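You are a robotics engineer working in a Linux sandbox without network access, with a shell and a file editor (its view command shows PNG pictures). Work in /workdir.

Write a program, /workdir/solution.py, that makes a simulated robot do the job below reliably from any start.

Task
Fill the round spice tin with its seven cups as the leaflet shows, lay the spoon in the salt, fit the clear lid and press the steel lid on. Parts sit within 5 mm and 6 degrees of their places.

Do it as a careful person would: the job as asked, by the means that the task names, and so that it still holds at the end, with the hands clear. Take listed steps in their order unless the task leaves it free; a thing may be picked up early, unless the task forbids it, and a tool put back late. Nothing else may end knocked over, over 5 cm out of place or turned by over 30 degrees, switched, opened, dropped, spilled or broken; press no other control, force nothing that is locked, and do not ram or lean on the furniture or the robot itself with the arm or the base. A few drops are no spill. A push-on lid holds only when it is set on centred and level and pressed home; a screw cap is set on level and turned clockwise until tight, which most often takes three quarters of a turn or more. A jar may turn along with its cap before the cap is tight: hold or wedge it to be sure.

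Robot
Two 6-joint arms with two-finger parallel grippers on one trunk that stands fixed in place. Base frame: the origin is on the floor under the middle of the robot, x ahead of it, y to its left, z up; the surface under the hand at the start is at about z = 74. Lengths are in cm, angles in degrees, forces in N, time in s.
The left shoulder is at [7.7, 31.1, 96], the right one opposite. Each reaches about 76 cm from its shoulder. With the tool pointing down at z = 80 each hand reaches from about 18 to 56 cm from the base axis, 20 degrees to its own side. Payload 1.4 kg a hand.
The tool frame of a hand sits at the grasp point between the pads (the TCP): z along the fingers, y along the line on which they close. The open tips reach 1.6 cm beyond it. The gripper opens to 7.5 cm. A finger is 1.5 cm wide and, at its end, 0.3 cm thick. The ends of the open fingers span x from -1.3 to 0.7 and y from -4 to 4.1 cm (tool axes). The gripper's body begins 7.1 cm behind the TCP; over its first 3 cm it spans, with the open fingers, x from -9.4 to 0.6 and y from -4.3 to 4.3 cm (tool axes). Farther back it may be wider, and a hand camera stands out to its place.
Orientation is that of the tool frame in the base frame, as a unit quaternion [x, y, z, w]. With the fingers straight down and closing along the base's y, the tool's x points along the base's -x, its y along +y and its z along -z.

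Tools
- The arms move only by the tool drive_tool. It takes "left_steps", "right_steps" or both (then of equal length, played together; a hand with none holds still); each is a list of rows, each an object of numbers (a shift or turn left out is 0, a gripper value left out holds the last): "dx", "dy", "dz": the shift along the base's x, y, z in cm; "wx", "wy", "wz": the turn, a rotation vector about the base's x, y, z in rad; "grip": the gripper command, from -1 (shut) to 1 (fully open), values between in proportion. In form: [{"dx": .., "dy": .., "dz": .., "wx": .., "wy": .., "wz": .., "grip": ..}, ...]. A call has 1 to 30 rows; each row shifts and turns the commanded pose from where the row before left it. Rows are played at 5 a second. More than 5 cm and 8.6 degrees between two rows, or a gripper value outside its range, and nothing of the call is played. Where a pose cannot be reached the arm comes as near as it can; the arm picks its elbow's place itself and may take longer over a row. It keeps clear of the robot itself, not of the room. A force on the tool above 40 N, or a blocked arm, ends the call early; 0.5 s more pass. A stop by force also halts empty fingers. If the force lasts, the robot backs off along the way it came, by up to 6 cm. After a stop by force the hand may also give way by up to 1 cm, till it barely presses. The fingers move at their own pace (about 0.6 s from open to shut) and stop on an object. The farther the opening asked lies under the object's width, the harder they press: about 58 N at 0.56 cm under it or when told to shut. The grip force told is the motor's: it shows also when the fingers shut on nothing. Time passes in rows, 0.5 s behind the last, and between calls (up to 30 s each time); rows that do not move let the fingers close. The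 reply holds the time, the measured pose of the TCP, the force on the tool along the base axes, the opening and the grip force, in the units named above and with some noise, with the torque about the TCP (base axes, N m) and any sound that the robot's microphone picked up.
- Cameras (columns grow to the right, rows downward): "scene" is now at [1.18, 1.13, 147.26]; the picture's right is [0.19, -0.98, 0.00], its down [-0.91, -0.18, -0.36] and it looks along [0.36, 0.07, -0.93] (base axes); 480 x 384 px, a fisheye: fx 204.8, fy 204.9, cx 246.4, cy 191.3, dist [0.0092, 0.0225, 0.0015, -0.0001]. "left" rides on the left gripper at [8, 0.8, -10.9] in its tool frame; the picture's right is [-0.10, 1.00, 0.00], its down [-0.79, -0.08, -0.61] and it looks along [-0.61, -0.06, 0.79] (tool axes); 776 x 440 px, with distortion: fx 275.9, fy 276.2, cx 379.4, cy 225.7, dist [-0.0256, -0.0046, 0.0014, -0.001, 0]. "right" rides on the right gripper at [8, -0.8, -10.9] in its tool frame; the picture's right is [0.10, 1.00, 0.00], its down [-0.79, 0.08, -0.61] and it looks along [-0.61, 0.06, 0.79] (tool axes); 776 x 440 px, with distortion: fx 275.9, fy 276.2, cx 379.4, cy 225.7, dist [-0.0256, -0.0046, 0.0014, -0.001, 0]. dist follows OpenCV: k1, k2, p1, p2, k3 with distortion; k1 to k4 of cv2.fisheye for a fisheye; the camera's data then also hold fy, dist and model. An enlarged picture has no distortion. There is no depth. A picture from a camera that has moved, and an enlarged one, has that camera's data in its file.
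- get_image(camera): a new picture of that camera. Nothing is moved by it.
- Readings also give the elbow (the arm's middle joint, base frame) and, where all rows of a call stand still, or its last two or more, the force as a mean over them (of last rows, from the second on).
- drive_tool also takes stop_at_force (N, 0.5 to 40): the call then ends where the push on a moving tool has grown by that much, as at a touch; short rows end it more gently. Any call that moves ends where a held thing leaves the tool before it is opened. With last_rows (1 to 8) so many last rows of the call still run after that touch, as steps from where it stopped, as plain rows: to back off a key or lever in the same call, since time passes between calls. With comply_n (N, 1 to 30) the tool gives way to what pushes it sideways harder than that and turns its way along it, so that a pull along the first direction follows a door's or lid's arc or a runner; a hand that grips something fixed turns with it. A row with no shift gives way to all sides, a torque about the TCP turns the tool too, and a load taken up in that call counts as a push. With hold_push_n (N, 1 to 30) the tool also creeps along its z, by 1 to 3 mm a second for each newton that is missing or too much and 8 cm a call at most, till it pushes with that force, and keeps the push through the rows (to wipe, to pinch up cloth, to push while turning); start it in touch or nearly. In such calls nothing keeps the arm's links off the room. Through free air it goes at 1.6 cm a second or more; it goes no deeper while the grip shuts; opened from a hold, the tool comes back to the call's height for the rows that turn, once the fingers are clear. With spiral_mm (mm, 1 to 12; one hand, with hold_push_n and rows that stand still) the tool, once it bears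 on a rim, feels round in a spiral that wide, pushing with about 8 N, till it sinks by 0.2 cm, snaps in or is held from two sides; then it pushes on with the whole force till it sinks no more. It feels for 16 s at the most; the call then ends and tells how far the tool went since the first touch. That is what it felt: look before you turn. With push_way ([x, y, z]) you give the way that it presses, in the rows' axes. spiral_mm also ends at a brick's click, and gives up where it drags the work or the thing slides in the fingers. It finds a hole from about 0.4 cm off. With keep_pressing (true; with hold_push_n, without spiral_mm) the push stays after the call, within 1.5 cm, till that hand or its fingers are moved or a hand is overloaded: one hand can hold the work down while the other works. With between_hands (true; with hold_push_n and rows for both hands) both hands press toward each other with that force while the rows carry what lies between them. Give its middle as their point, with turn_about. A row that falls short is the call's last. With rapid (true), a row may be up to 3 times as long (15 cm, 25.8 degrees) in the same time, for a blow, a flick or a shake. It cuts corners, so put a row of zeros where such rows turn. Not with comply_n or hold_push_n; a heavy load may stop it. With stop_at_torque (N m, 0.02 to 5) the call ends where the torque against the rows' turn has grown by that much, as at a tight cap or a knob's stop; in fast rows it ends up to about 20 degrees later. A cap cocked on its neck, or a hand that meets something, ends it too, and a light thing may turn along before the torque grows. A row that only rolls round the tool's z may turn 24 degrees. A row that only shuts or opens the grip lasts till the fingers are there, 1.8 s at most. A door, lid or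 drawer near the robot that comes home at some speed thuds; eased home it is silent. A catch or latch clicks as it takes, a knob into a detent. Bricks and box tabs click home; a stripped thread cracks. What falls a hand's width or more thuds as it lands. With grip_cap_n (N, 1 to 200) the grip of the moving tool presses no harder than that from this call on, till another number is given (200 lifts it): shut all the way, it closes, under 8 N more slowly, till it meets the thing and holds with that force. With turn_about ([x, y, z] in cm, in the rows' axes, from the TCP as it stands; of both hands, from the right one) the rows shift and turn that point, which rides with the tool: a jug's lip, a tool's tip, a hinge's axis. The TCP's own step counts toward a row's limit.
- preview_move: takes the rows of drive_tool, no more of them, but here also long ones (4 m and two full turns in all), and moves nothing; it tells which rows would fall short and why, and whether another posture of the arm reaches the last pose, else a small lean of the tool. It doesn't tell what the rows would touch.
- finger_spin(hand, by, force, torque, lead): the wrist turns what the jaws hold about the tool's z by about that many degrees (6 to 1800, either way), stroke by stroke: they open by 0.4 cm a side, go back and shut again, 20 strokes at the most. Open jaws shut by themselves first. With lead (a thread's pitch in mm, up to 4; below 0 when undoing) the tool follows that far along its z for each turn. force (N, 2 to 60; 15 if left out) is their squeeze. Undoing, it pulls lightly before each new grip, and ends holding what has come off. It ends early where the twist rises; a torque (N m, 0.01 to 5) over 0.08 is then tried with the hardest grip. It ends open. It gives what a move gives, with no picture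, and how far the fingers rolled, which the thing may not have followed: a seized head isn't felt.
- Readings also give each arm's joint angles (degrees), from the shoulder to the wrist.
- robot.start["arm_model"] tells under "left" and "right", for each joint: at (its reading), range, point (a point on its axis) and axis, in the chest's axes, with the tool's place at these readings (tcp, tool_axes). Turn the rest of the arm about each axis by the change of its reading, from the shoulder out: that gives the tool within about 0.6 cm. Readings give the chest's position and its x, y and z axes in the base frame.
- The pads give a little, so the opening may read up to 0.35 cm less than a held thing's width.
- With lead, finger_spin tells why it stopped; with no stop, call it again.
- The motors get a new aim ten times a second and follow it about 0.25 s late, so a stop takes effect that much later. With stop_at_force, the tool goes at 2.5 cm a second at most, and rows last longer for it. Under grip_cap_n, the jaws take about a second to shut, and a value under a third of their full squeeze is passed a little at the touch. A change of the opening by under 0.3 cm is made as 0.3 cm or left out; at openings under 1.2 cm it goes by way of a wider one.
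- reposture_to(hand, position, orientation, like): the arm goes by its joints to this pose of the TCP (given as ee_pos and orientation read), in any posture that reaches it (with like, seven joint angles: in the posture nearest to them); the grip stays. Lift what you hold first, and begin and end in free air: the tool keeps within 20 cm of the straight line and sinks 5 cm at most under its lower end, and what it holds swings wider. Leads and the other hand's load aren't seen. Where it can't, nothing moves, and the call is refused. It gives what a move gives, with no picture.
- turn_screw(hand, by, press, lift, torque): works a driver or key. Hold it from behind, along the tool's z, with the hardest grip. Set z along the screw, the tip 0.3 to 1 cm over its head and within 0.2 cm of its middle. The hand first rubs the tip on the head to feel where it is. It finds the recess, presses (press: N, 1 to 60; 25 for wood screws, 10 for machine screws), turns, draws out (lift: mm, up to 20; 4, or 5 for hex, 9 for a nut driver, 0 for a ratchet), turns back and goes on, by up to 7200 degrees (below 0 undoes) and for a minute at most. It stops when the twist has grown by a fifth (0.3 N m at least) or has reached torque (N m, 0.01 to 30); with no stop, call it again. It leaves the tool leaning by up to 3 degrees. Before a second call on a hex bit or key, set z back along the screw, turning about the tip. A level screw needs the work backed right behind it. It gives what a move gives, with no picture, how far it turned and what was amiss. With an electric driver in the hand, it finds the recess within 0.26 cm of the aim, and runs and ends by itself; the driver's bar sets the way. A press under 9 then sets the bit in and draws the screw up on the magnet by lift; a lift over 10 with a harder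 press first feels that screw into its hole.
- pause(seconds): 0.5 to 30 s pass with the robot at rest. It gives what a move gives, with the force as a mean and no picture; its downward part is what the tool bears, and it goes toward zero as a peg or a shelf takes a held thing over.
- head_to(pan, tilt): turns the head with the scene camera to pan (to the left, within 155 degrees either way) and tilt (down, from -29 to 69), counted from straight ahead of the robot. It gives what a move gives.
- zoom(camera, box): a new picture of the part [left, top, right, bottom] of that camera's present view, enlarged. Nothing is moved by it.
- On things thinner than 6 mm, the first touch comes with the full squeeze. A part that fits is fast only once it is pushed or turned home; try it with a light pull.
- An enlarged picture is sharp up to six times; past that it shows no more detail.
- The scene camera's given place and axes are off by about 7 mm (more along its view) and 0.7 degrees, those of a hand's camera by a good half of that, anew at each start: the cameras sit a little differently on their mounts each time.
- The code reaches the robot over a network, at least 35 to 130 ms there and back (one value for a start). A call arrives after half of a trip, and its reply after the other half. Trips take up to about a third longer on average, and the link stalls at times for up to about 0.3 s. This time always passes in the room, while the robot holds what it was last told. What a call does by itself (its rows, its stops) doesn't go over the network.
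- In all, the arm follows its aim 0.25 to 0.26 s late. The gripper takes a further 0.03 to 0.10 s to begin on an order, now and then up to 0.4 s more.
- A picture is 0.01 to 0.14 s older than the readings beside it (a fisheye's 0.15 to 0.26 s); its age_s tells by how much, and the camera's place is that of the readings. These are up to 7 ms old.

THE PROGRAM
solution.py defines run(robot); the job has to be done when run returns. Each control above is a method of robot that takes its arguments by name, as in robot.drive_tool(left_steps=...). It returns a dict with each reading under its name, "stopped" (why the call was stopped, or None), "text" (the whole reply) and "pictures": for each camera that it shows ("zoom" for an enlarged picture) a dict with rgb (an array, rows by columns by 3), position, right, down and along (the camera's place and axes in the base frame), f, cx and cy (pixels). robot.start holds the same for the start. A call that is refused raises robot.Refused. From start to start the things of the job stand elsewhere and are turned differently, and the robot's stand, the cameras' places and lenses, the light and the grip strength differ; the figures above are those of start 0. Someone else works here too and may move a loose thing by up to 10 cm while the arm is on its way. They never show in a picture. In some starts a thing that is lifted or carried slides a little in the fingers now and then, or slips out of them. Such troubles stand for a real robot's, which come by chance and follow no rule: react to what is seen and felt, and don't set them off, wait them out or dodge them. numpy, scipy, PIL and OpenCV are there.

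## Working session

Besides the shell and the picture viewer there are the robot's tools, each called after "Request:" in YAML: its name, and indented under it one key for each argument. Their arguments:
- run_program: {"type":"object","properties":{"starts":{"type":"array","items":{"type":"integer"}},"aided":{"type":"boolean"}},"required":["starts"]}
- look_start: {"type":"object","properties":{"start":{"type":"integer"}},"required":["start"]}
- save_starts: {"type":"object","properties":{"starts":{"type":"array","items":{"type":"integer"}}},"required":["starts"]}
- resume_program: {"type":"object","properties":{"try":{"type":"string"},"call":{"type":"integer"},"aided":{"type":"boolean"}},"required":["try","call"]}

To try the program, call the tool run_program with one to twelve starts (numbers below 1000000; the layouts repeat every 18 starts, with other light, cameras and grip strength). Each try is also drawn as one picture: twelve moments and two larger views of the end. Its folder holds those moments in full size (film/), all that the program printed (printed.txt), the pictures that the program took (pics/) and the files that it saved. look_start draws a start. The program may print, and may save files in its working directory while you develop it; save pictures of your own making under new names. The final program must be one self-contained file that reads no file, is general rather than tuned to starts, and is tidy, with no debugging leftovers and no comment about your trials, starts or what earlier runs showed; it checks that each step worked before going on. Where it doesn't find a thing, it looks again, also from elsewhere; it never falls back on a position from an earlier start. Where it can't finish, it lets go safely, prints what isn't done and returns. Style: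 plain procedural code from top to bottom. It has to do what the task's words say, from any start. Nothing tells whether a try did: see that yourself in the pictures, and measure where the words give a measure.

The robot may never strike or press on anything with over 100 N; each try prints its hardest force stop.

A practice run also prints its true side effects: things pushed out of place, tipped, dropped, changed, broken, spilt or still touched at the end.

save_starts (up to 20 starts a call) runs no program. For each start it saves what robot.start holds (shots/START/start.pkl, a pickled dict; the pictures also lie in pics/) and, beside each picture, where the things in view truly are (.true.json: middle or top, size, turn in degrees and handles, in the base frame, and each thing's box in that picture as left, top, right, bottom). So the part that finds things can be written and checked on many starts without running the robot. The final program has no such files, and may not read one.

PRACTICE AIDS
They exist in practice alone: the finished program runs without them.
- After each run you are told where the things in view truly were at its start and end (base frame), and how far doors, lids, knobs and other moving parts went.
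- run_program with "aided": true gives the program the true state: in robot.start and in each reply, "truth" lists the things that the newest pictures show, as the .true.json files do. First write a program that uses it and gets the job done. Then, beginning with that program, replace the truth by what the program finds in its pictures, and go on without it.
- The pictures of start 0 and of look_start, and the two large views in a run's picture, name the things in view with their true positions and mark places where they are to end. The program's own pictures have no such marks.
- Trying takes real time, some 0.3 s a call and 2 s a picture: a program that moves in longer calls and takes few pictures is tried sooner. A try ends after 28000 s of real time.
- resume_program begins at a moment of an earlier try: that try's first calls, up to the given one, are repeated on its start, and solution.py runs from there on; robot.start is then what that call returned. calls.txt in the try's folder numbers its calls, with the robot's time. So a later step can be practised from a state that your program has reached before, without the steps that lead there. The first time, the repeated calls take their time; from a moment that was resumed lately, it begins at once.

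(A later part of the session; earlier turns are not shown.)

```bash
cd /workdir && cat src/60_cups.py src/70_spoon.py src/80_lids.py src/90_run.py
```

```text
# ---------------------------------------------------------------- the cups

CUP_HOLDS = [new_hold("cup", hand, 2 * CUP_R, pitch, grip_point(pitch, inset, 0.9))
             for hand in HANDS for pitch in range(0, 65, 5) for inset in (0.25, 0.6, 0.95)]
SLIDE_HOLDS = [new_hold("cup", hand, SPREAD, pitch, grip_point(pitch, 0.8 - pitch / 57, 0.7))
               for hand in HANDS for pitch in range(10, 60, 5)]


def place_of(w, name):
    """Where the middle of a cup's rim belongs."""
    middle = w["tin"]["centre"] - (TIN_H - TIN_FLOOR - CUP_H) * UP
    return middle + RING_R * heading(RING[name]) if name in RING else middle


def roomiest_near(w, place):
    """The place, shifted a little away from a cup that stands too near it."""
    options = place + np.array([[x, y, 0] for x in np.linspace(-0.2, 0.2, 21) for y in np.linspace(-0.2, 0.2, 21)])
    gaps = [TIN_R - TIN_WALL - CUP_R - np.linalg.norm(level(options - w["tin"]["centre"]), axis=1)]
    gaps += [np.linalg.norm(level(options - cup["centre"]), axis=1) - 2 * CUP_R for cup in w["cups"].values()]
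    return options[np.argmax(np.minimum(np.min(gaps, 0), 0.25) - 0.5 * np.linalg.norm(options - place, axis=1))]


def cup_station(w, centre, rot=np.eye(3)):
    return new_station(centre, any_heading(rot), 0.45 if in_tin(w, centre) else OPEN - 2 * CUP_R)


def move_cup(w, name):
    """Take a cup to its place, or to a spot from which another grip can take it there."""
    cup = w["cups"].pop(name)
    place, stops = roomiest_near(w, place_of(w, name)), free_stops(w, CUP_R, CUP_H, 2)
    end = dict(cup_station(w, place + 0.3 * UP), place=place)
    if rate(w, CUP_HOLDS, end)["room"].max() < 0.18:
        end["centre"] = place + 1.1 * UP
    move = plan_move(w, CUP_HOLDS, cup_station(w, cup["centre"], cup["rot"]), end, stops)
    show_move(w, name + " cup", move)  #DBG
    w["cups"][name] = cup
    taken = take(w, move, cup, 20)
    del w["cups"][name]
    if taken:
        deliver(w, move, stops, set_in_tin, ((7.4, 0.15), (4.7, 0.1), (1.7, 0.1)))
    else:
        let_go(w, w[move["hold"]["hand"]], move["start"])


def slide_cup(w, name):
    """Slide a cup in the tin the last few millimetres, with the fingertips spread just inside its rim
    and, if the spoon lies in it, to either side of that."""
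    cup, turns = w["cups"].pop(name), any_heading(np.eye(3))
    if w["spoon"] and apart(w["spoon"]["centre"], cup["centre"]) < CUP_R:
        turns = turns[np.abs(turns[:, :, 0] @ w["spoon"]["rot"][:, 0]) > 0.92]
    start = rate(w, SLIDE_HOLDS, new_station(cup["centre"], turns, 0))
    move = best_move(SLIDE_HOLDS, dict(start, spare=-1.0), dict(start, centre=place_of(w, name)))
    show_move(w, name + " cup", move)  #DBG
    arm, w["cups"][name] = w[move["hold"]["hand"]], cup
    w["slides"][name] += 1
    reached = reach_for(w, move, cup)
    del w["cups"][name]
    if reached:
        set_gap(w, arm, SPREAD)
        truth(w)  #DBG
        settle(w, arm, move["end"], 0, 0.06, lambda height: locate_nearby(w, arm, tin_and_cups(w, arm)))
        set_gap(w, arm, SPREAD - 1.0)
    let_go(w, arm, start)


def stands_within(w, name, distance):
    cup = w["cups"][name]
    return tilt_of(cup) < 6 and apart(cup["centre"], place_of(w, name)) < distance


def first_astray(w):
    """The first cup that isn't in its place; one that is barely so is worth two slides."""
    dbg("SURVEY", w["tin"]["centre"], "%.2f" % w["tin"]["cover"], *["%s %s %.2f" % (n[:3], (c["centre"] - place_of(w, n))[:2], c.get("cover", 0)) for n, c in w["cups"].items() if in_tin(w, c["centre"])])  #DBG
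    return next((name for name in CUPS if not stands_within(w, name, 0.27 if w["slides"][name] < 2 else 0.45)), None)


def fill_tin(w):
    """Put the cups in, in the leaflet's order, looking over all of them after each move."""
    moves = dict.fromkeys(CUPS, 0)
    survey(w, lambda w, plan: find_cups(w, plan) and find_spoon(w, plan))
    while len(w["cups"]) == len(CUPS):
        name = first_astray(w)
        if not name:
            return True
        moves[name] += 1
        if moves[name] > 8:
            break
        if stands_within(w, name, 2.0):
            slide_cup(w, name)
        else:
            move_cup(w, name)
        survey(w, find_cups)
    return False


# ---------------------------------------------------------------- the spoon

SPOON_MIDDLE = np.array([(HANDLE_END - BOWL_R) / 2, 0, 0])
SPOON_HOLDS = [new_hold("spoon", hand, 2 * HANDLE_HALF, pitch, np.array([0, 0, END_Z - depth]), yaw,
                        np.array([2.2, 0, 0]), odd=(0.5 - depth) * 1.2 + yaw / 3000)
               for hand in HANDS for yaw in (0, 180) for pitch in range(-35, 50, 5) for depth in (0.5, 0.3)]
END_HOLDS = [new_hold("spoon", hand, BOWL_R + HANDLE_END, pitch, np.array([x, 0, END_Z - 0.5]), yaw, SPOON_MIDDLE)
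             for hand in HANDS for yaw in (-90, 90) for pitch in range(-30, 50, 5) for x in (-0.1, 0.3)]
BOWL_HOLDS = [new_hold("spoon", hand, 2 * BOWL_R, pitch, np.array([0, 0, END_Z - 0.6]), yaw, odd=0.35)
              for hand in HANDS for yaw in (-150, -30, 0, 30, 150, 180) for pitch in range(-40, 50, 10)]


def spoon_place(w):
    """The station where the spoon lies in the middle of the salt."""
    place = w["cups"]["salt"]["centre"] - SALT_DEPTH * UP + SPOON_H * UP - spin(SPOON_BEARING) @ SPOON_MIDDLE
    return dict(new_station(place, spin(SPOON_BEARING), 0.7), place=place)


def come_to_rest(w, spoon):
    """The spoon, slid along the head camera's line of sight to where it rests on the table or the board.
    Away from the board's edge it lies flat."""
    eye, on_board = w["lens"]["scene"]["position"] - w["head_error"], beyond_board(w, outline_of(spoon)[:, 0]) < 0
    if tilt_of(spoon) < 16 and on_board.all() == on_board.any():
        spoon = dict(spoon, rot=spin(bearing(spoon["rot"][:, 0])))
    underside = np.r_[SPOON_TOP[:, 0], SPOON_FOOT[:, 0], circle(-0.62 * UP, UP, 0.93, 16), circle(-SPOON_H * UP, UP, 0.6, 16)]
    for z in np.arange(TABLE_Z, TABLE_Z + 4, 0.05):
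        centre = eye + (spoon["centre"] - eye) * (z - eye[2]) / (spoon["centre"][2] - eye[2])
        points = centre + underside @ spoon["rot"].T
        if (points[:, 2] > TABLE_Z + BOARD_H * (beyond_board(w, points) < -0.3) - 0.1).all():
            break
    return dict(spoon, centre=centre)


def spoon_viewpoints(w, spoon):
    """Up to four (arm, position, turn) from which a hand's camera sees the spoon, each from another side.
    Those that look along the handle come first."""
    looks, offs = [hold for hold in SPOON_HOLDS[::2] if 14 < angle(hold["rot"][2], -UP) < 41], np.arange(-80, 81, 20)
    station = new_station(spoon["centre"] + 5.5 * UP, [spin(bearing(spoon["rot"][:, 0]) + off) for off in offs], 6)
    rooms, chosen = rate(w, looks, station)["rooms"], []
    scores = np.minimum(rooms, 0.3) - np.abs(offs) / 150 - [[abs(look["rot"][0, 2] + 0.5) / 2] for look in looks]
    for k, j in zip(*np.unravel_index(np.argsort(-scores, axis=None), scores.shape)):
        pos, rot = tool_pose(looks[k], station["centre"], station["turns"][j])
        if rooms[k, j] > 0 and all(angle(rot[:, 1], other[:, 1]) > 35 for _, _, other in chosen):
            chosen.append((w[looks[k]["hand"]], pos, rot))
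    return chosen[:4]


def study_spoon(w, spoon):
    """The spoon with its tilt, which only a hand's camera can tell; None if that doesn't find it."""
    yaw = bearing(spoon["rot"][:, 0])
    for arm, pos, rot in spoon_viewpoints(w, spoon):
        dbg("study", arm["hand"], wrap(yaw_of(rot) - yaw), angle(rot[:, 2], -UP))  #DBG
        park(w, w[arm["other"]])
        if not travel(w, arm, pos, rot):
            return None
        if len(arm["fingers"]) < 4:
            sight_fingers(w, arm)
        view = hand_view(w, arm, around(spoon, (3, 3, 2, 0, 0, 0)))
        bowls = [bowl for bowl in grey_patches(view, spoon["centre"], 8) if apart(bowl, spoon["centre"]) < 4]
        seen = fit_spoon(view, bowls[:2], (yaw - 12, yaw + 12), 1.8, KINDS["spoon"]["outline"])
        if seen:
            spoon = come_to_rest(w, dict(seen, centre=spoon["centre"]))
            correct(arm, dict(seen, rot=spoon["rot"]), spoon)
            dbg("spoon", spoon["centre"] + spoon["rot"] @ (SPOON_MIDDLE - 0.45 * UP), "yaw", bearing(spoon["rot"][:, 0]), "pitch/roll", np.degrees(np.arcsin(spoon["rot"][2, :2])))  #DBG
            return spoon
    return None


def move_spoon(w):
    """Take the spoon to the salt, or first lay it where another grip can take it there."""
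    spoon, w["spoon"] = w["spoon"], None
    inside = in_tin(w, spoon["centre"])
    spoon = spoon if inside else study_spoon(w, spoon)
    if not spoon:
        return
    stops = free_stops(w, HANDLE_END, SPOON_H, 1.6)
    start = dict(new_station(spoon["centre"], spoon["rot"], 0.9 if inside else 1.8), by_touch=not inside)
    awkward = tilt_of(spoon) > 20 or rate(w, SPOON_HOLDS, start)["room"].max() < 0.15
    move = plan_move(w, SPOON_HOLDS + (END_HOLDS + BOWL_HOLDS) * int(awkward), start, spoon_place(w), stops)
    show_move(w, "little spice spoon", move)  #DBG
    if take(w, move, spoon, 15):
        deliver(w, move, stops, set_in_tin, ((4.8, 0.15), (2.4, 0.1)), -0.2 * heading(SPOON_BEARING))
    else:
        let_go(w, w[move["hold"]["hand"]], start)


def find_spoon_again(w, plan):
    """Find the spoon at its place; else in the salt, maybe caught on the rim by either end; else outside."""
    if not find_cups(w, plan):
        return False
    place, salt = spoon_place(w), w["cups"]["salt"]["centre"] + (SPOON_H - SALT_DEPTH) * UP
    spoon = fit_thing(plan, dict(new_thing("spoon", place["place"], place["turns"][0]), outline=SPOON_TOP),
                      (0.6, 0.6, 0.1, 0, 0, 14))
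    dbg("flat?", spoon["cover"], spoon["centre"] - place["place"], bearing(spoon["rot"][:, 0]))  #DBG
    if spoon["cover"] < 0.6 or not lies_right(spoon, w["cups"]["salt"]):
        guesses = [dict(new_thing("spoon", salt + lift * UP - (SPOON_MIDDLE[0] - out) * heading(yaw),
                                  spin(yaw) @ turn([0, pitch, 0])), outline=SPOON_TOP)
                   for yaw in range(0, 360, 30) for pitch, lift, out in ((0, 0, 0), (-0.5, 0.2, 0.5), (0.45, 1.5, -0.9))]
        spoon = best_fit(plan, guesses, (0.6, 0.7, 0.1, 5, 6, 18), 0.68)
        dbg("in salt?", *([spoon["cover"], spoon["centre"] - place["place"], bearing(spoon["rot"][:, 0]), tilt_of(spoon)] if spoon else []))  #DBG
    w["spoon"] = spoon and dict(spoon, outline=KINDS["spoon"]["outline"])
    return bool(spoon) or find_spoon(w, plan)


def lies_right(spoon, under):
    """Whether the spoon lies level, turned as the leaflet shows, and centred on the thing under it."""
    middle = spoon["centre"] + spoon["rot"] @ SPOON_MIDDLE
    return (apart(middle, under["centre"]) < 0.42 and tilt_of(spoon) < 12
            and abs(wrap(bearing(spoon["rot"][:, 0]) - SPOON_BEARING)) < 6)


def lay_spoon(w):
    """Lay the spoon in the salt, looking after each move, and slide back any cup that this has pushed."""
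    for moves_left in range(10, -1, -1):
        if not survey(w, find_spoon_again):
            break
        astray = first_astray(w)
        if not astray and lies_right(w["spoon"], w["tin"]):
            return True
        if not moves_left:
            break
        if astray and lies_right(w["spoon"], w["cups"]["salt"]):
            slide_cup(w, astray)
        else:
            move_spoon(w)
    return False


# ---------------------------------------------------------------- the lids

def lid_place(w, kind):
    """The station where a lid rests in or on the tin."""
    place = w["tin"]["centre"] + LIDS[kind]["home"] * UP
    return dict(new_station(place, any_heading(np.eye(3)), 2), place=place)


def fit_at_any_depth(view, thing, reach, tilt, least):
    """The thing as the head camera shows it, sought at several depths along the line of sight."""
    guesses = [slid_to(view, thing, thing["centre"][2] + rise) for rise in np.linspace(-reach, reach, int(4 * reach) + 1)]
    best = best_fit(view, guesses, (reach, reach, 0.3, tilt, tilt, 0), 0)
    return best and best_fit(view, [slid_to(view, best, best["centre"][2] + rise) for rise in (-0.5, 0, 0.5)],
                             (0.5, 0.5, 0.3, 2, 2, 0), least)


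def locate_lid(w, arm, high):
    """Tie the hand's pose to the head camera's picture of the held lid, which hides the tin from the
    hand's camera; from high up, also see that the tin is still there. Tells whether all was seen."""
    lid, (reach, tilt) = held_thing(arm), (2, 9) if high else (0.5, 3)
    view = scene_view(w, np.r_[around(lid, (reach + 0.5,) * 3 + (0, 0, 0)), around(w["tin"], (1, 1, 1, 0, 0, 0))])
    seen = fit_at_any_depth(view, lid, reach, tilt, 0.55)
    tin = fit_thing(view, w["tin"], (1, 1, 0, 0, 0, 0))
    dbg("lid seen", seen and seen["cover"], "tin", tin["cover"], tin["centre"] - w["tin"]["centre"])  #DBG
    if not (holding(arm) and seen) or high and (tin["cover"] < 0.25 or apart(tin["centre"], w["tin"]["centre"]) > 0.3):
        return False
    correct(arm, dict(lid, rot=swing(UP, lid["rot"][:, 2])), dict(seen, rot=swing(UP, seen["rot"][:, 2])))
    return True


def press_home(w, arm):
    """Press on the held lid, lightly and then firmly, and ease off again."""
    for force, rows in ((8, 12), (30, 28), (2, 28)):
        push_down(w, arm, force, rows)
        dbg("PRESS", force, w["reply"][arm["hand"] + "_ft_force"], held_thing(arm)["centre"] - w["tin"]["centre"])  #DBG
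    truth(w)  #DBG


def set_on_rim(w, arm, station):
    """Bring the held steel lid centred and level over the tin, lower it onto the rim and press it home.
    If its skirt catches, draw it toward the side that stands high. Tells whether it went on."""
    rated = rate(w, [arm["hold"]], station)
    station = dict(station, rot=rated["rots"][0])
    if rated["room"][0] < -0.3 or not (travel(w, arm, *pose_over(arm, station, 6.5)) and sight_held(w, arm)):
        return False
    if not approach(w, arm, station, ((6.5, 0.4), (3.3, 0.08)), lambda height: locate_lid(w, arm, height > 5)):
        return False
    go(w, arm, *pose_over(arm, station, 1.6), 0.08)
    for _ in range(4):
        creep(w, arm, *pose_over(arm, station, -0.1), 0.45)
        if not sight_held(w, arm):
            break
        lid = held_thing(arm)
        dbg("lid down", lid["centre"] - station["place"], np.degrees(lid["rot"][:2, 2]), w["reply"][arm["hand"] + "_ft_force"])  #DBG
        truth(w)  #DBG
        if w["snapped"] or lid["centre"][2] - station["place"][2] + 9 * size(level(lid["rot"][:, 2])) < 0.55:
            press_home(w, arm)
            return True
        station["centre"] = station["centre"] - 0.2 * unit(level(lid["rot"][:, 2]))
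    return False


def lid_on_tin(w, kind):
    """The lid as the head camera shows it on the tin, or None."""
    for hand in HANDS:
        park(w, w[hand])
    lid = new_thing(kind, lid_place(w, kind)["place"])
    view = scene_view(w, around(lid, (4, 4, 3, 0, 0, 0)))
    lid = (best_fit(view, [lid], (0.6, 0.6, 0.3, 2, 2, 0), 0.6)
           or fit_at_any_depth(view, dict(lid, centre=lid["centre"] + UP), 2.5, 12, 0.5))
    dbg("ON TIN", *([lid["cover"], lid["centre"] - lid_place(w, kind)["place"], tilt_of(lid), has_knob(view, lid, kind)] if lid else []))  #DBG
    return lid if lid and has_knob(view, lid, kind) else None


def lid_holds(kind):
    return [new_hold(kind, hand, KNOB_WIDTH, pitch, grip_point(pitch, 0.7, 1.1), at=LIDS[kind]["knob"] * UP,
                     odd=pitch / 200) for hand in HANDS for pitch in range(0, 45, 5)]


def fit_lid(w, kind, put, *how):
    """Take a lid by its knob and put it on, till it is seen to lie centred and level; the steel lid
    must also have been heard to snap home."""
    lid, w["snapped"] = None, False
    for _ in range(5):
        if not lid and not survey(w, find_lid, kind):
            return False
        lid = lid or w[kind]
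        move = plan_move(w, lid_holds(kind), new_station(lid["centre"], any_heading(lid["rot"]), 3), lid_place(w, kind), [])
        show_move(w, {"clear lid": "clear inner lid", "steel lid": "spice tin lid"}[kind], move)  #DBG
        if take(w, move, lid, 45):
            deliver(w, move, [], put, *how)
        else:
            let_go(w, w[move["hold"]["hand"]], move["start"])
        lid = lid_on_tin(w, kind)
        if kind == "steel lid":
            if w["snapped"]:
                return bool(lid) and tilt_of(lid) < 2.5
        elif lid and size(lid["centre"] - lid_place(w, kind)["place"]) < 0.6 and tilt_of(lid) < 2:
            return True
    return False


# ---------------------------------------------------------------- the job

def truth(w):  #DBG
    T = {t["name"]: t for t in w["reply"].get("truth", [])}  #DBG
    w.setdefault("T", {}).update(T)  #DBG
    if w.get("now") in T and "round spice tin" in w["T"]:  #DBG
        t, tin = T[w["now"]], w["T"]["round spice tin"]  #DBG
        dbg("   truth", np.array(t["centre"]) - tin["centre"] + w["tin"]["centre"] + ({"little spice spoon": 0.45, "clear inner lid": -0.65, "spice tin lid": -0.25}.get(w["now"], 2) - 3.4) * UP - (1.15 * heading(t["yaw"]) if "spoon" in w["now"] else 0), t["tilt"], t["yaw"], "tin", tin["centre"])  #DBG
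def show_move(w, name, move):  #DBG
    w["now"], h = name, move["hold"]  #DBG
    dbg("====", name, h["hand"], "pitch %.0f yaw %.0f w %.1f" % (np.degrees(np.arcsin(-h["rot"][0, 2])), yaw_of(h["rot"].T), h["width"]), h["centre"], "room %.2f" % move["room"], move["start"]["centre"], "%.0f" % bearing(move["start"]["rot"][:, 0]), "->", move["end"]["centre"], "%.0f" % bearing(move["end"]["rot"][:, 0]), "TIN" if in_tin(w, move["end"]["centre"]) else "STOP")  #DBG
def new_world(robot):
    """All that the program knows: both arms, the cameras and the things as last seen."""
    w = {"robot": robot, "lens": dict(robot.start["pictures"]), "head": None, "cups": {}, "spoon": None,
         "failed": [], "slides": dict.fromkeys(CUPS, 0), "snapped": False}
    WW["w"] = w  #DBG
    for hand in HANDS:
        w[hand] = read_arm(robot.start["arm_model"][hand], np.array(robot.start["chest position"]))
    note(w, robot.start)
    for hand, other in zip(HANDS, HANDS[::-1]):
        arm, picture = w[hand], w["lens"][hand]
        eye = (picture["position"] - arm["pos"]) @ arm["rot"]
        arm.update(hand=hand, other=other, offset=ZERO, tilt=np.eye(3), offsets=[ZERO], slack=np.zeros(6), parked=False, loaded=False,
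                   fingers=[], eye=eye, eye_as_read=eye, axes=camera_axes(picture) @ arm["rot"])
    return w


def run(robot):
    w = new_world(robot)
    steps = [("the cups in the tin", fill_tin),
             ("the spoon in the salt", lay_spoon),
             ("the clear lid fitted", lambda w: fit_lid(w, "clear lid", set_in_tin, ((6.5, 0.2), (3.3, 0.1)))),
             ("the steel lid pressed on", lambda w: fit_lid(w, "steel lid", set_on_rim))]
    while steps and steps[0][1](w):
        steps.pop(0)
    for hand in HANDS:
        park(w, w[hand])
    print("Not done: " + ", ".join(name for name, _ in steps) if steps else "Done.")
```

```bash
cd /workdir && cat src/20_vision.py src/22_things.py
```

```text
# ---------------------------------------------------------------- pictures

def camera_axes(picture):
    return Rotation.from_matrix([picture[key] for key in ("right", "down", "along")]).as_matrix()


def tones(rgb):
    """Brightness and two colour differences, on a log scale so that the light matters little."""
    mix = np.float32([[0.33, -1, 0.6], [0.34, 0, -1.2], [0.33, 1, 0.6]])
    return np.log(rgb.astype(np.float32) + 14) @ mix


def new_view(picture, eye, axes):
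    return {"rgb": picture["rgb"], "tones": cv2.GaussianBlur(tones(picture["rgb"]), (0, 0), 0.7),
            "edges": None, "eye": eye, "axes": axes, "f": picture["f"], "middle": np.array([picture["cx"], picture["cy"]])}


def project(view, points):
    p = (points - view["eye"]) @ view["axes"].T
    return view["middle"] + view["f"] * p[..., :2] / np.maximum(p[..., 2:], 1e-3)


def in_view(view, px, margin=0):
    return ((px >= margin) & (px <= np.array(view["rgb"].shape[1::-1]) - 1 - margin)).all(-1)


def sample(image, px):
    px = np.clip(px, -1e4, 1e4).astype(np.float32)
    return cv2.remap(image, px[..., 0], px[..., 1], cv2.INTER_LINEAR, borderMode=cv2.BORDER_REPLICATE)


def zoom_on(w, camera, eye, axes, points):
    """An enlarged picture that holds these points, for a camera at this pose."""
    lens = w["lens"][camera]
    p = (points - eye) @ axes.T
    off = np.maximum(np.linalg.norm(p[:, :2], axis=1), 1e-6)
    theta = np.arctan2(off, p[:, 2])
    spread = theta * (1 + 0.02 * theta ** 2) if camera == "scene" else np.tan(np.minimum(theta, 1.3))
    px = [lens["cx"], lens["cy"]] + lens["f"] * p[:, :2] * (spread / off)[:, None]
    whole = np.array(lens["rgb"].shape[1::-1], float)
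    px = np.clip(px, 0, whole)
    half = np.clip((px.max(0) - px.min(0)) / 2, 24, whole / 2)
    half = np.clip(half, half.max() / 1.75, whole / 2)
    middle = np.clip((px.max(0) + px.min(0)) / 2, half, whole - half)
    box = [int(v) for v in np.r_[np.ceil(middle - half), np.floor(middle + half)]]
    return listen(w, w["robot"].zoom(camera=camera, box=box))["pictures"]["zoom"]


def cropped(view, points):
    px = np.clip(project(view, points), 0, view["rgb"].shape[1::-1])
    left, top = np.minimum(px.min(0), np.array(view["rgb"].shape[1::-1]) - 16).astype(int)
    right, bottom = np.maximum(px.max(0), [left + 16, top + 16]).astype(int)
    view.setdefault("marks", [])  #DBG
    part = dict(view, middle=view["middle"] - [left, top], edges=None)
    part.update({key: view[key][top:bottom, left:right] for key in ("rgb", "tones")})
    return part


def tone_at(view, points):
    return np.median(sample(view["tones"], project(view, points)[None])[0], 0)


def edge_maps(view):
    """At half size and for 8 directions across: how clearly a sharp edge passes each pixel."""
    if view["edges"] is None:
        sharp = view["tones"] - cv2.GaussianBlur(view["tones"], (0, 0), 2.5)
        gx, gy = cv2.Sobel(sharp, -1, 1, 0) / 4, cv2.Sobel(sharp, -1, 0, 1) / 4
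        xx, xy, yy = (cv2.pyrDown((a * b) @ np.ones(3, np.float32)) for a, b in ((gx, gx), (gx, gy), (gy, gy)))
        grain = 0.02 + 2 * cv2.blur(np.sqrt(np.maximum((xx + yy) / 2 - np.hypot((xx - yy) / 2, xy), 0)), (7, 7))
        edges, (v, u) = [], np.mgrid[-3:4, -3:4]
        for c, s, _ in heading(np.arange(8) * 22.5):
            line = np.exp(-(c * u + s * v) ** 2 - (c * v - s * u) ** 2 / 12)
            across = float(2 * (c * c - s * s)) * (xx - yy) + float(8 * c * s) * xy - xx - yy
            edges.append(np.sqrt(np.maximum(cv2.filter2D(across, -1, line / line.sum()), 0)))
        edges = np.array(edges)
        view["edges"] = np.float32(edges / (edges + grain))
    return view["edges"]


def way_of(across):
    return np.round(np.arctan2(across[:, 1], across[:, 0]) * 8 / np.pi).astype(int) % 8


def widened(maps, pixels):
    box = (int(pixels) | 1,) * 2
    return np.array([cv2.blur(cv2.dilate(m, np.ones(box, np.uint8)), box) for m in maps])


def edge_profiles(view, px, across, offsets):
    """How clearly an edge passes at these offsets from each point."""
    spots, along = px[:, None] + offsets[:, None] * across[:, None], across[:, None, ::-1] * [1, -1]
    tone = sum(sample(view["tones"], spots + k * along) for k in range(-3, 4, 2)) / 4
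    step = np.roll(tone, -3, 1) - np.roll(tone, 3, 1)
    step[:, :3] = step[:, -3:] = 0
    step = np.maximum(np.linalg.norm(step, axis=-1) - np.linalg.norm(np.median(step, 1, keepdims=True), axis=-1), 0)
    peak = cv2.dilate(step, np.ones((1, 11), np.uint8)) + 1e-6
    return (step / peak) ** 3 * peak ** 2 / (peak ** 2 + 0.05 ** 2) * in_view(view, spots, 3)


# ---------------------------------------------------------------- fitting outlines to pictures
# An outline is an array of points by 3 by 3: each point, the line's direction there, and half the
# width of the line, if it is a band with two edges such as the top of a thin wall.

def ring(centre, normal, radius, band=0.0, count=72):
    out = circle(np.zeros(3), normal, 1, count)
    return np.stack([centre + radius * out, np.cross(normal, out), band / 2 * out], 1)


def line(a, b, count):
    return np.array([[a + (b - a) * (k + 0.5) / count, unit(b - a), np.zeros(3)] for k in range(count)])


def moved(outline, rot, shift):
    result = outline @ rot.T
    result[:, 0] += shift
    return result


def edges_of(view, outline):
    """The outline's edges that are in view: (their points, offsets in pixels, directions across)."""
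    outline = outline[in_view(view, project(view, outline[:, 0]), 4)]
    points = outline[:, 0]
    px = project(view, points)
    across = unit(project(view, points + 0.01 * outline[:, 1]) - px)[:, ::-1] * [1, -1]
    half = np.abs(dot(project(view, points + outline[:, 2]) - px, across))
    band = outline[:, 2].any(1)
    half = (np.maximum(half, 1.1) * band)[:, None] * across
    return np.r_[points, points[band]], np.r_[half, -half[band]], np.r_[across, across[band]]


def fit_outline(view, outline, limits):
    """The turn and the shift that lay an outline on the picture's edges, and the share of it that the
    picture then bears out. limits: 3 in cm and 3 in degrees, along and about the outline's axes."""
    rng, limits = np.random.default_rng(0), np.r_[limits[:3], np.radians(limits[3:])] + 1e-6
    points, beside, across = edges_of(view, outline)
    if len(points) < 16:
        return np.eye(3), np.zeros(3), 0.0

    def pixels(x, points):
        x = x * limits
        return project(view, x[:, None, :3] + points @ turn(x[:, 3:]).transpose(0, 2, 1))

    def slopes(x):
        return dot(pixels(x + 1e-3 * np.eye(6), points) - pixels(x[None], points), across) / 1e-3

    def improve(x, score, spread, rounds):
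        """Random steps, each of which moves the outline by about so many pixels."""
        for _ in range(rounds):
            y = x[:, None] + rng.normal(size=(len(x), 32, 6)) / np.hypot(gains / spread, 4) @ modes
            y[:, 0] = x
            s = (score(y.reshape(-1, 6)).reshape(len(x), -1) - 0.01 * dot(y, y) - (np.abs(y) > 1.3).any(-1))
            x = y[np.arange(len(x)), s.argmax(1)]
        return x[np.argsort(-s.max(1))], s.max()

    def rough(x):
        px = np.clip((pixels(x, points[few]) + beside[few]) / 2 + 0.5, 0, np.array(maps.shape[:0:-1]) - 1).astype(int)
        return maps[way, px[..., 1], px[..., 0]].mean(1)

    _, gains, modes = np.linalg.svd(slopes(np.zeros(6)).T / np.sqrt(len(points)), full_matrices=False)
    few = np.unique(np.linspace(0, len(points) - 1, 91).astype(int))
    way, slack = way_of(across[few]), 2.0
    while np.prod(np.maximum(gains / slack, 1)) > 400:
        slack *= 1.6
    x, maps = rng.uniform(-1, 1, (6000, 6)), widened(edge_maps(view), slack)
    x[0] = 0
    x = x[np.argsort(0.01 * dot(x, x) - rough(x))[:64]]
    while slack > 1.9:
        maps = widened(edge_maps(view), slack)
        x = improve(x, rough, slack / 3, 3)[0][:max(len(x) * 2 // 3, 12)]
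        slack /= 1.6

    def polish(x0, spreads):
        points, beside, across = edges
        profiles = edge_profiles(view, pixels(x0[None], points)[0] + beside, across, np.arange(-40, 41) / 4)
        slope, x = slopes(x0), np.tile(x0, (6, 1))
        for spread in spreads:
            smooth = cv2.GaussianBlur(profiles, (21, 1), 0.5 + 2 * spread)
            x, best = improve(x, lambda y: smooth[np.arange(len(points)), np.clip(
                40.5 + 4 * (y - x0) @ slope, 0, 80).astype(int)].mean(1), spread, 3)
        return best, x[0], profiles[np.arange(len(points)), np.clip(40.5 + 4 * (x[0] - x0) @ slope, 0, 80).astype(int)]

    def renew(x):
        rot, shift = turn(x[3:] * limits[3:]), x[:3] * limits[:3]
        points, beside, across = edges_of(view, moved(outline, rot, shift))
        return (points - shift) @ rot, beside, across

    edges = points, beside, across = renew(x[0])
    if len(points) < 16:
        return np.eye(3), np.zeros(3), 0.0
    x = max((polish(start, (1.5, 0.8, 0.4)) for start in x[:6]), key=lambda result: result[0])[1]
    _, x, clear = polish(x, (0.5, 0.25, 0.12, 0.06))
    view.setdefault("marks", []).append((pixels(x[None], points)[0] + beside - view["middle"], clear > 0.25))  #DBG
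    return turn(x[3:] * limits[3:]), x[:3] * limits[:3], float(np.minimum(2 * clear, 1).mean())


# ---------------------------------------------------------------- things
# A thing is a dict with its "outline", its "centre" (the middle of its top) and its turn "rot".

def polygon(corners, spacing):
    corners = np.array(corners, float)
    return np.concatenate([line(a, b, int(size(b - a) / spacing) + 1) for a, b in zip(corners, corners[1:])])


def kind(outline, least, least_held=0, slides=None, turns=(1, 1, 0), faces=ZERO):
    """least, least_held: the share of the outline that a picture must bear out. slides: how far the
    thing may move in the fingers, along and about its axes. turns: how well a turn about each axis
    shows. faces: the side from which each point of the outline shows."""
    return {"outline": outline, "least": least, "least_held": least_held, "slides": np.array(slides),
            "turns": np.array(turns), "faces": faces}


SPOON_TOP = np.r_[ring(ZERO, UP, BOWL_R - 0.05, 0.1, 28),
                  polygon([[x, y * HANDLE_HALF, 0] for x, y in ((BOWL_R, -1), (HANDLE_END, -1), (HANDLE_END, 1),
                                                               (BOWL_R, 1))], 0.1)]
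SPOON_FOOT = polygon([[HANDLE_END, y * HANDLE_HALF, z * SPOON_H] for y, z in ((-1, 0), (-1, -1), (1, -1), (1, 0))], 0.12)
BOWL_SIDE = polygon([[x, 0, z] for x, z in ((-BOWL_R, 0), (-0.93, -0.62), (-0.6, -SPOON_H), (0.6, -SPOON_H),
                                            (0.93, -0.62), (BOWL_R, 0))], 0.15)
DISC, BEVEL, SKIRT = ring(ZERO, UP, 8.74, 0, 130), ring(-0.33 * UP, UP, 9.06, 0, 130), ring(-1.33 * UP, UP, 9.06, 0, 70)
KINDS = {
    "cup": kind(ring(ZERO, UP, CUP_R - CUP_WALL / 2, CUP_WALL, 60), 0.4, 0.7, (0.8, 0.2, 0.8, 5, 14, 0)),
    "tin": kind(ring(ZERO, UP, TIN_R - TIN_WALL / 2, TIN_WALL, 150), 0.33),
    "clear lid": kind(ring(ZERO, UP, 8.22, 0.46, 120), 0.35, 0.5, (0.8, 0.4, 0.8, 5, 10, 0)),
    "steel lid": kind(np.r_[DISC, BEVEL, SKIRT], 0.35, 0.5, (0.8, 0.4, 0.8, 5, 10, 0), faces=np.r_[
        0 * DISC[:, 0], unit(level(BEVEL[:, 0])) + 0.6 * UP, unit(level(SKIRT[:, 0])) - 0.2 * UP]),
    "board": kind(polygon(BOARD_HALF * np.sqrt(2) * heading(np.arange(45, 406, 90)), 1.4), 0.3),
    "spoon": kind(np.r_[SPOON_TOP, SPOON_FOOT, BOWL_SIDE], 0.42, 0.38, (0.6, 0.15, 0.4, 10, 12, 0), (0.4, 0.4, 1))}


def new_thing(name, centre, rot=np.eye(3)):
    return dict(KINDS[name], centre=np.array(centre, float), rot=rot)


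def outline_of(thing):
    return moved(thing["outline"], thing["rot"], thing["centre"])


def tilt_of(thing):
    return angle(thing["rot"][:, 2], UP)


def around(thing, limits):
    """Points that a picture must hold to show a thing anywhere within these limits."""
    points = thing["outline"][::3, 0]
    reach = np.add(limits[:3], 0.4 + np.abs(points).max() * np.radians(limits[5]))
    corners = reach * [[x, y, z] for x in (-1, 1) for y in (-1, 1) for z in (-0.7, 0.7)]
    return thing["centre"] + (points[:, None] + corners).reshape(-1, 3) @ thing["rot"].T


def fit_thing(view, thing, limits):
    """The thing as the picture shows it, within limits along and about its own axes."""
    view = cropped(view, around(thing, limits))
    view.update(eye=(view["eye"] - thing["centre"]) @ thing["rot"], axes=view["axes"] @ thing["rot"])
    shows = dot(thing["faces"], view["eye"] - thing["outline"][:, 0]) >= 0
    rot, shift, cover = fit_outline(view, thing["outline"][shows], limits)
    return dict(thing, centre=thing["centre"] + thing["rot"] @ shift, rot=thing["rot"] @ rot, cover=cover)
```

```bash
cd /workdir && cat src/25_survey.py; cat ed.py build.py lg.sh sv.sh; cat t18.py
```

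```text
# ---------------------------------------------------------------- the head camera

def scene_view(w, points):
    head = w["lens"]["scene"]
    picture = zoom_on(w, "scene", head["position"], camera_axes(head), points)
    view = new_view(picture, picture["position"] - w["head_error"], camera_axes(picture))
    keep(view)  #DBG
    return view


def plan_view(eye, views):
    """The whole table, as a camera at the head's place would show it looking straight down."""
    x, y = np.mgrid[SURVEY_X[1]:SURVEY_X[0]:-0.09, SURVEY_Y[1]:SURVEY_Y[0]:-0.09]
    points, rgb = np.stack([x, y, 0 * x + 77], -1), np.zeros(x.shape + (3,), np.uint8)
    inmost = np.full(x.shape, -1e9)
    for view in views:
        px = project(view, points)
        inside = np.minimum(px, np.array(view["rgb"].shape[1::-1]) - px).min(-1)
        rgb[inside > inmost] = sample(view["rgb"], px)[inside > inmost]
        inmost = np.maximum(inside, inmost)
    picture = {"rgb": rgb, "f": (eye[2] - 77) / 0.09,
               "cx": (SURVEY_Y[1] - eye[1]) / 0.09, "cy": (SURVEY_X[1] - eye[0]) / 0.09}
    return new_view(picture, eye, -np.eye(3)[[1, 0, 2]])


def at_height(view, px, z):
    """The point at this height that a pixel shows."""
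    ray = np.r_[(px - view["middle"]) / view["f"], 1] @ view["axes"]
    return view["eye"] + ray * (z - view["eye"][2]) / ray[2]


def peaks(score, count, apart):
    """The pixels where a map is highest, one from each hill."""
    score, found = score.copy(), []
    for _ in range(count):
        found.append(np.unravel_index(score.argmax(), score.shape)[::-1])
        cv2.circle(score, [int(v) for v in found[-1]], apart, -9, -1)
    return np.array(found)


def likely_places(plan, kind, z, count, yaws=(0,)):
    """Where in the plan view a thing's outline, in one of these headings, meets most edges."""
    maps, middle, scores = widened(edge_maps(plan), 3), np.array([45, 10, z]), []
    maps = maps - 0.5 * np.array([cv2.blur(m, (21, 21)) for m in maps])
    pad = np.pad(maps, ((0, 0), (130, 130), (130, 130)))
    for yaw in yaws:
        outline = outline_of(new_thing(kind, middle, spin(yaw)))
        points, _, across = edges_of(plan, outline[::max(len(outline) // 40, 1)] * [[1], [1], [0]])
        spots = np.round((project(plan, points) - project(plan, middle)) / 2).astype(int) + 130
        scores.append(sum(pad[way, v:v + maps.shape[1], u:u + maps.shape[2]]
                          for way, (u, v) in zip(way_of(across), spots)))
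    return [new_thing(kind, at_height(plan, 2 * np.array([u, v]), z), spin(yaws[np.argmax([s[v, u] for s in scores])]))
            for u, v in peaks(np.max(scores, 0), count, 18)]


def slid_to(view, thing, z):
    """The thing, moved along the line of sight to this height."""
    return dict(thing, centre=at_height(view, project(view, thing["centre"]), z))


def tone_round(view, thing, radii):
    return tone_at(view, np.concatenate([circle(thing["centre"], thing["rot"][:, 2], r, 24) for r in radii]))


def on_wood(view, thing, radii):
    return tone_round(view, thing, radii)[1] < WOOD


def best_fit(view, guesses, limits, least):
    best = max((fit_thing(view, guess, limits) for guess in guesses), key=lambda t: t["cover"], default=None)
    return best if best and best["cover"] > least else None


def apart(a, b):
    return size(level(a - b))


def in_tin(w, place):
    return apart(place, w["tin"]["centre"]) < TIN_R


def beyond_board(w, places):
    """How far places lie outside the board's edge; below 0 they are on it."""
    return np.abs((places - w["board"]["centre"]) @ w["board"]["rot"][:, :2]).max(-1) - BOARD_HALF


def ground_at(w, place):
    return TABLE_Z + BOARD_H * (beyond_board(w, place) < 0)


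def bare_spots(w, plan):
    """Spots on the board, and on the table from its near corner to the tin, that show bare wood."""
    board, steps = w["board"], np.linspace(-1, 1, 5) * (BOARD_HALF - 4.5)
    tin_y = (w["tin"]["centre"] - board["centre"]) @ board["rot"][:, 1]
    spots = [[x, y, 0] for x in steps for y in steps]
    spots += [[1 - BOARD_HALF, y * np.sign(tin_y), -BOARD_H] for y in np.arange(BOARD_HALF + 5, abs(tin_y) + 5, 4)]
    spots = board["centre"] + spots @ board["rot"].T
    woods = [sample(plan["tones"], project(plan, circle(spot, UP, 3.6, 24))[None])[0, :, 1] < WOOD for spot in spots]
    return [spot for spot, wood in zip(spots, woods) if wood.mean() > 0.8]


def find_tin(w, plan):
    """Find the tin and the board; the tin's known height also tells how high the camera is."""
    guesses = [guess for guess in likely_places(plan, "tin", TABLE_Z + TIN_H, 3)
               if "tin" not in w or apart(guess["centre"], w["tin"]["centre"]) < 13]
    tin = best_fit(plan, guesses, (1, 1, 2.5, 0, 0, 0), 0.45)
    if not tin:
        return False
    w["head_error"] = (tin["centre"][2] - TABLE_Z - TIN_H) * UP
    plan["eye"] = plan["eye"] - w["head_error"]
    w["tin"] = dict(tin, centre=tin["centre"] - w["head_error"])
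    guesses = [guess for guess in likely_places(plan, "board", TABLE_Z + BOARD_H, 3, range(-45, 45, 3))
               if on_wood(plan, guess, (4, 8, 12))]
    board = best_fit(plan, guesses[:1], (1, 1, 1, 0, 0, 3), 0.3)
    if board:
        w["board"] = slid_to(plan, board, TABLE_Z + BOARD_H)
        w["spots"] = bare_spots(w, plan)
    return bool(board)


def rim_in_sight(w, cup, eye):
    """As much of the rim of a cup in the tin as shows over the tin's wall."""
    rim, top = outline_of(cup), w["tin"]["centre"]
    passing = eye + (rim[:, 0] - eye) * (top[2] - eye[2]) / (cup["centre"][2] - eye[2])
    return rim[np.linalg.norm(passing - top, axis=1) < TIN_R - 0.3]


def standing(w, plan, cup):
    """A cup that was roughly found, set upright on its ground unless the picture shows that it leans."""
    if not in_tin(w, cup["centre"]):
        if tilt_of(cup) > 7:
            return slid_to(plan, cup, TABLE_Z + BOARD_H / 2 + CUP_H)
        return slid_to(plan, new_thing("cup", cup["centre"]), ground_at(w, cup["centre"]) + CUP_H)
    upright = slid_to(plan, new_thing("cup", cup["centre"]), TABLE_Z + TIN_FLOOR + CUP_H)
    rim = moved(rim_in_sight(w, upright, plan["eye"]), np.eye(3), -upright["centre"])
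    seen = fit_thing(plan, dict(upright, outline=rim), (0.8, 0.8, 0, 0, 0, 0))
    dbg("   standing", "%.2f %.2f %.0f" % (cup["cover"], seen["cover"], tilt_of(cup)), seen["centre"] - w["tin"]["centre"])  #DBG
    if tilt_of(cup) > 7 and seen["cover"] < cup["cover"] - 0.2:
        return slid_to(plan, cup, upright["centre"][2] + 1)
    return dict(seen, outline=cup["outline"])


def find_cups(w, plan):
    """Find the seven cups by their rims and tell them apart by the colours of their spices."""
    cups = [fit_thing(plan, guess, (0.7, 0.7, 1.2, 22, 22, 0)) for guess in likely_places(plan, "cup", 78.4, 16)
            if in_tin(w, guess["centre"]) or on_wood(plan, guess, (3.5, 4.2))]
    seen = np.array([tone_round(plan, cup, (0.6, 1.2, 1.7)) for cup in cups]).reshape(-1, 3)
    doubt, cast = np.array([max(0.6 - cup["cover"], 0) for cup in cups]), ZERO
    for _ in range(3):
        errors = seen - np.array([SPICE_TONES[name] for name in CUPS])[:, None]
        costs = np.linalg.norm((errors - cast) * [0.4, 1, 1.5], axis=-1) + doubt + 0.02 * np.arange(len(cups))
        names, chosen = linear_sum_assignment(costs)
        cast = np.median(errors[names, chosen], 0)
    dbg("cups", costs[names, chosen], chosen, np.array([cups[k]["cover"] for k in chosen]), cast)  #DBG
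    w["cups"] = {CUPS[name]: standing(w, plan, cups[k]) for name, k in zip(names, chosen) if costs[name, k] < 0.65}
    return len(w["cups"]) == len(CUPS)


def grey_patches(view, place, count):
    """Points at the height of a place where the picture has grey patches the size of the spoon's bowl."""
    scale = view["f"] / ((place - view["eye"]) @ view["axes"][2])
    blue = cv2.GaussianBlur(view["tones"][..., 1], (0, 0), 0.25 * scale)
    patches = cv2.morphologyEx(blue, cv2.MORPH_TOPHAT, np.ones((int(2.6 * scale) | 1,) * 2, np.uint8))
    patches = cv2.GaussianBlur(patches, (0, 0), 0.35 * scale)
    return [at_height(view, px, place[2]) for px in peaks(patches, count, int(1.5 * scale))]


def fit_spoon(view, bowls, yaws, depth, outline):
    """The spoon with its bowl at one of these places, by its outline and by the grey within its bowl."""
    guesses = [dict(new_thing("spoon", bowl, spin(yaw) @ turn([roll, 0, 0])), outline=outline)
               for bowl in bowls for yaw in yaws for roll in (-0.7, 0, 0.7)]
    spoons = [fit_thing(view, guess, (0.6, 0.6, depth, 24, 18, 18)) for guess in guesses]
    for spoon in spoons:
        out = heading(np.linspace(45, 315, 24)) @ spoon["rot"].T
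        inside, outside = sample(view["tones"], project(view, spoon["centre"] + [0.8 * out, 1.35 * out]))[..., 1]
        spoon["cover"] = 0.7 * spoon["cover"] + 0.3 * np.clip((inside - outside) / 0.3, 0, 1).mean()
    best = max(spoons, key=lambda spoon: spoon["cover"], default=None)
    return best if best and best["cover"] > 0.55 else None


def find_spoon(w, plan):
    """Find the spoon on the board or on the table round the board and the tin."""
    bowls = [bowl for bowl in grey_patches(plan, w["board"]["centre"] + 0.5 * UP, 90)
             if TIN_R + 1 < apart(bowl, w["tin"]["centre"]) and (beyond_board(w, bowl) < 14
                                                                or apart(bowl, w["tin"]["centre"]) < 24)
             and on_wood(plan, new_thing("spoon", bowl), (1.8, 2.4))
             and all(apart(bowl, cup["centre"]) > CUP_R + 2 for cup in w["cups"].values())]
    w["spoon"] = fit_spoon(plan, bowls[:3], range(0, 360, 30), 0.1, SPOON_TOP)
    return bool(w["spoon"])


def find_lid(w, plan, kind):
    """Find a lid that lies outside the tin."""
    guesses = [guess for guess in likely_places(plan, kind, TABLE_Z + 0.5 + LIDS[kind]["top"], 4)
               if apart(guess["centre"], w["tin"]["centre"]) > 2 * TIN_R - 2]
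    guesses = [guess for guess in guesses if has_knob(plan, guess, kind)]
    w[kind] = best_fit(plan, guesses, (1, 1, 1.5, 4, 4, 0), 0.5)
    return bool(w[kind])


def has_knob(view, lid, kind):
    knob = dict(lid, centre=lid["centre"] + 0.6 * LIDS[kind]["knob"] * UP)
    return tone_round(view, knob, (0.3, 0.6))[0] < tone_round(view, knob, (2.5, 3.5))[0] - 0.2


def survey(w, find=None, *what):
    """Picture the whole table and find the tin and what is asked for; if need be, with the head turned."""
    for hand in HANDS:
        park(w, w[hand])
    for pan, tilt in HEAD_POSES:
        if w["head"] != (pan, tilt):
            w["robot"].head_to(pan=pan, tilt=tilt)
            w["robot"].pause(seconds=0.5)
            w["head"], w["lens"]["scene"] = (pan, tilt), w["robot"].get_image(camera="scene")["pictures"]["scene"]
        w["head_error"] = ZERO
        tiles = [scene_view(w, np.array([[x + a, y + b, 77.0] for a in (-1, 18, 37) for b in (-1, 18, 37)]))
                 for x in range(*SURVEY_X, 36) for y in range(*SURVEY_Y, 36)]
        del VIEWS[-8:]  #DBG
        plan = plan_view(tiles[0]["eye"], tiles)
        keep(plan)  #DBG
        if find_tin(w, plan) and (not find or find(w, plan, *what)):
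            return True
        dbg("SURVEY FAILED")  #DBG
    return False
def sub(f,a,b):
    f='/workdir/src/'+f
    s=open(f).read(); assert s.count(a)==1,(f,a,s.count(a)); open(f,'w').write(s.replace(a,b))
def redo(f,name,new):
    """replace a whole top-level function"""
    f='/workdir/src/'+f
    s=open(f).read(); i=s.index('def '+name+'('); j=s.find('\n\n\n',i)
    open(f,'w').write(s[:i]+new.strip('\n')+(s[j:] if j>0 else '\n'))
import sys,glob,re
final='--final' in sys.argv
extra=[a for a in sys.argv[1:] if a.endswith('.py')]
s=''.join(open(f).read() for f in sorted(glob.glob('src/*.py')))
if final:
    s='\n'.join(l for l in s.split('\n') if '#DBG' not in l)
else:
    s+=''.join('\n\n'+open(f).read() for f in extra)
    s=s.replace('def run(robot):','def real_run(robot):')+'\n\n'+open('src/05_dbg.txt').read()
open('lib.py' if '--lib' in sys.argv else 'solution.py','w').write(s)
#!/bin/bash
# lg.sh RUN FROM-REGEX [N]
grep -vE "creep| go |gap " runs/$1/log.txt | awk -v p="$2" '$0~p{f=1} f' | sed -E 's/ tin \[[^]]*\]$//; s/ +/ /g' | cut -c1-${4:-170} | head -${3:-60}
#!/bin/bash
grep -E "====|FELT|SURVEY|room now|down |HELD|FALLB|AGAIN|NOT SEEN|STOPPED|HEARD|study|flat|in salt|ON TIN|Error" runs/$1/log.txt | sed -E 's/ +/ /g; s/\[ /[/g; s/ \]/]/g; s/ yaw 0 w 5.4 \[[^]]*\]//; s/ est .*//' | awk '/SURVEY \[/{n=split($0,a,/ [a-z][a-z][a-z] /); if(n>4 && !all){ $0=a[1] " ..." substr($0,length($0)-42)}} {print}' all=${3:-0} | cut -c1-${4:-200} | tail -n ${2:-20}
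from lib import *
import pickle,time,sys
from multiprocessing import Pool
ROT={4:(-11,-6),10:(-15,0),15:(-10,6),2:(6,-56),6:(-8,54),9:(9,-27),13:(9,-5)}
def nm(m): h=m['hold']; return '%s%s y%d p%d %.2f'%(h['hand'][0],'E' if h['width']>3 else 'B' if h['width']>2 else '',round(wrap(yaw_of(h['rot'].T))),round(np.degrees(np.arcsin(-h['rot'][0,2]))),m['room'])
def job(a):
    s,w=a
    w['failed']=[]; t=w['T']['little spice spoon']; p,r=ROT.get(s%18,(0,0)); t0=time.time()
    for h in HANDS: w[h]['offsets']=[level(w['tin']['centre']-w['T']['round spice tin']['centre'])]
    w['cups']={n:new_thing('cup',place_of(w,n)) for n in CUPS}
    sp=dict(w['spoon'],rot=spin(t['yaw'])@turn([0,-np.radians(p),0])@turn([np.radians(r),0,0])); w['spoon']=None
    sp=come_to_rest(w,sp); o=[' '.join('%s%d/%d'%(a['hand'][0],round(wrap(yaw_of(r)-t['yaw'])),round(angle(r[:,2],-UP))) for a,p,r in spoon_viewpoints(w,sp))]
    for k in range(3):
        stops=free_stops(w,HANDLE_END,SPOON_H,1.6); start=new_station(sp['centre'],sp['rot'],1.8)
        awk=tilt_of(sp)>20 or rate(w,SPOON_HOLDS,start)['room'].max()<0.15
        m=plan_move(w,SPOON_HOLDS+(END_HOLDS+BOWL_HOLDS)*int(awk),start,spoon_place(w),stops)
        o.append(nm(m))
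        if 'place' in m['end']:
            o.append(str([round(float(rate(w,[m['hold']],dict(m['end'],centre=m['end']['place']+z*UP))['room'][0]),2) for z in (.2,.4)])); break
        sp=new_thing('spoon',m['end']['centre'],m['end']['rot'])
    return ' '.join(map(str,(s,t['tilt'],' > '.join(o),'%.0fs'%(time.time()-t0))))
W=[a for a in sorted(pickle.load(open('/tmp/worlds.pkl','rb')),key=lambda a:a[0]%18) if len(sys.argv)<2 or str(a[0]%18) in sys.argv[1:]]
print('\n'.join(Pool(2).map(job,W)))
```

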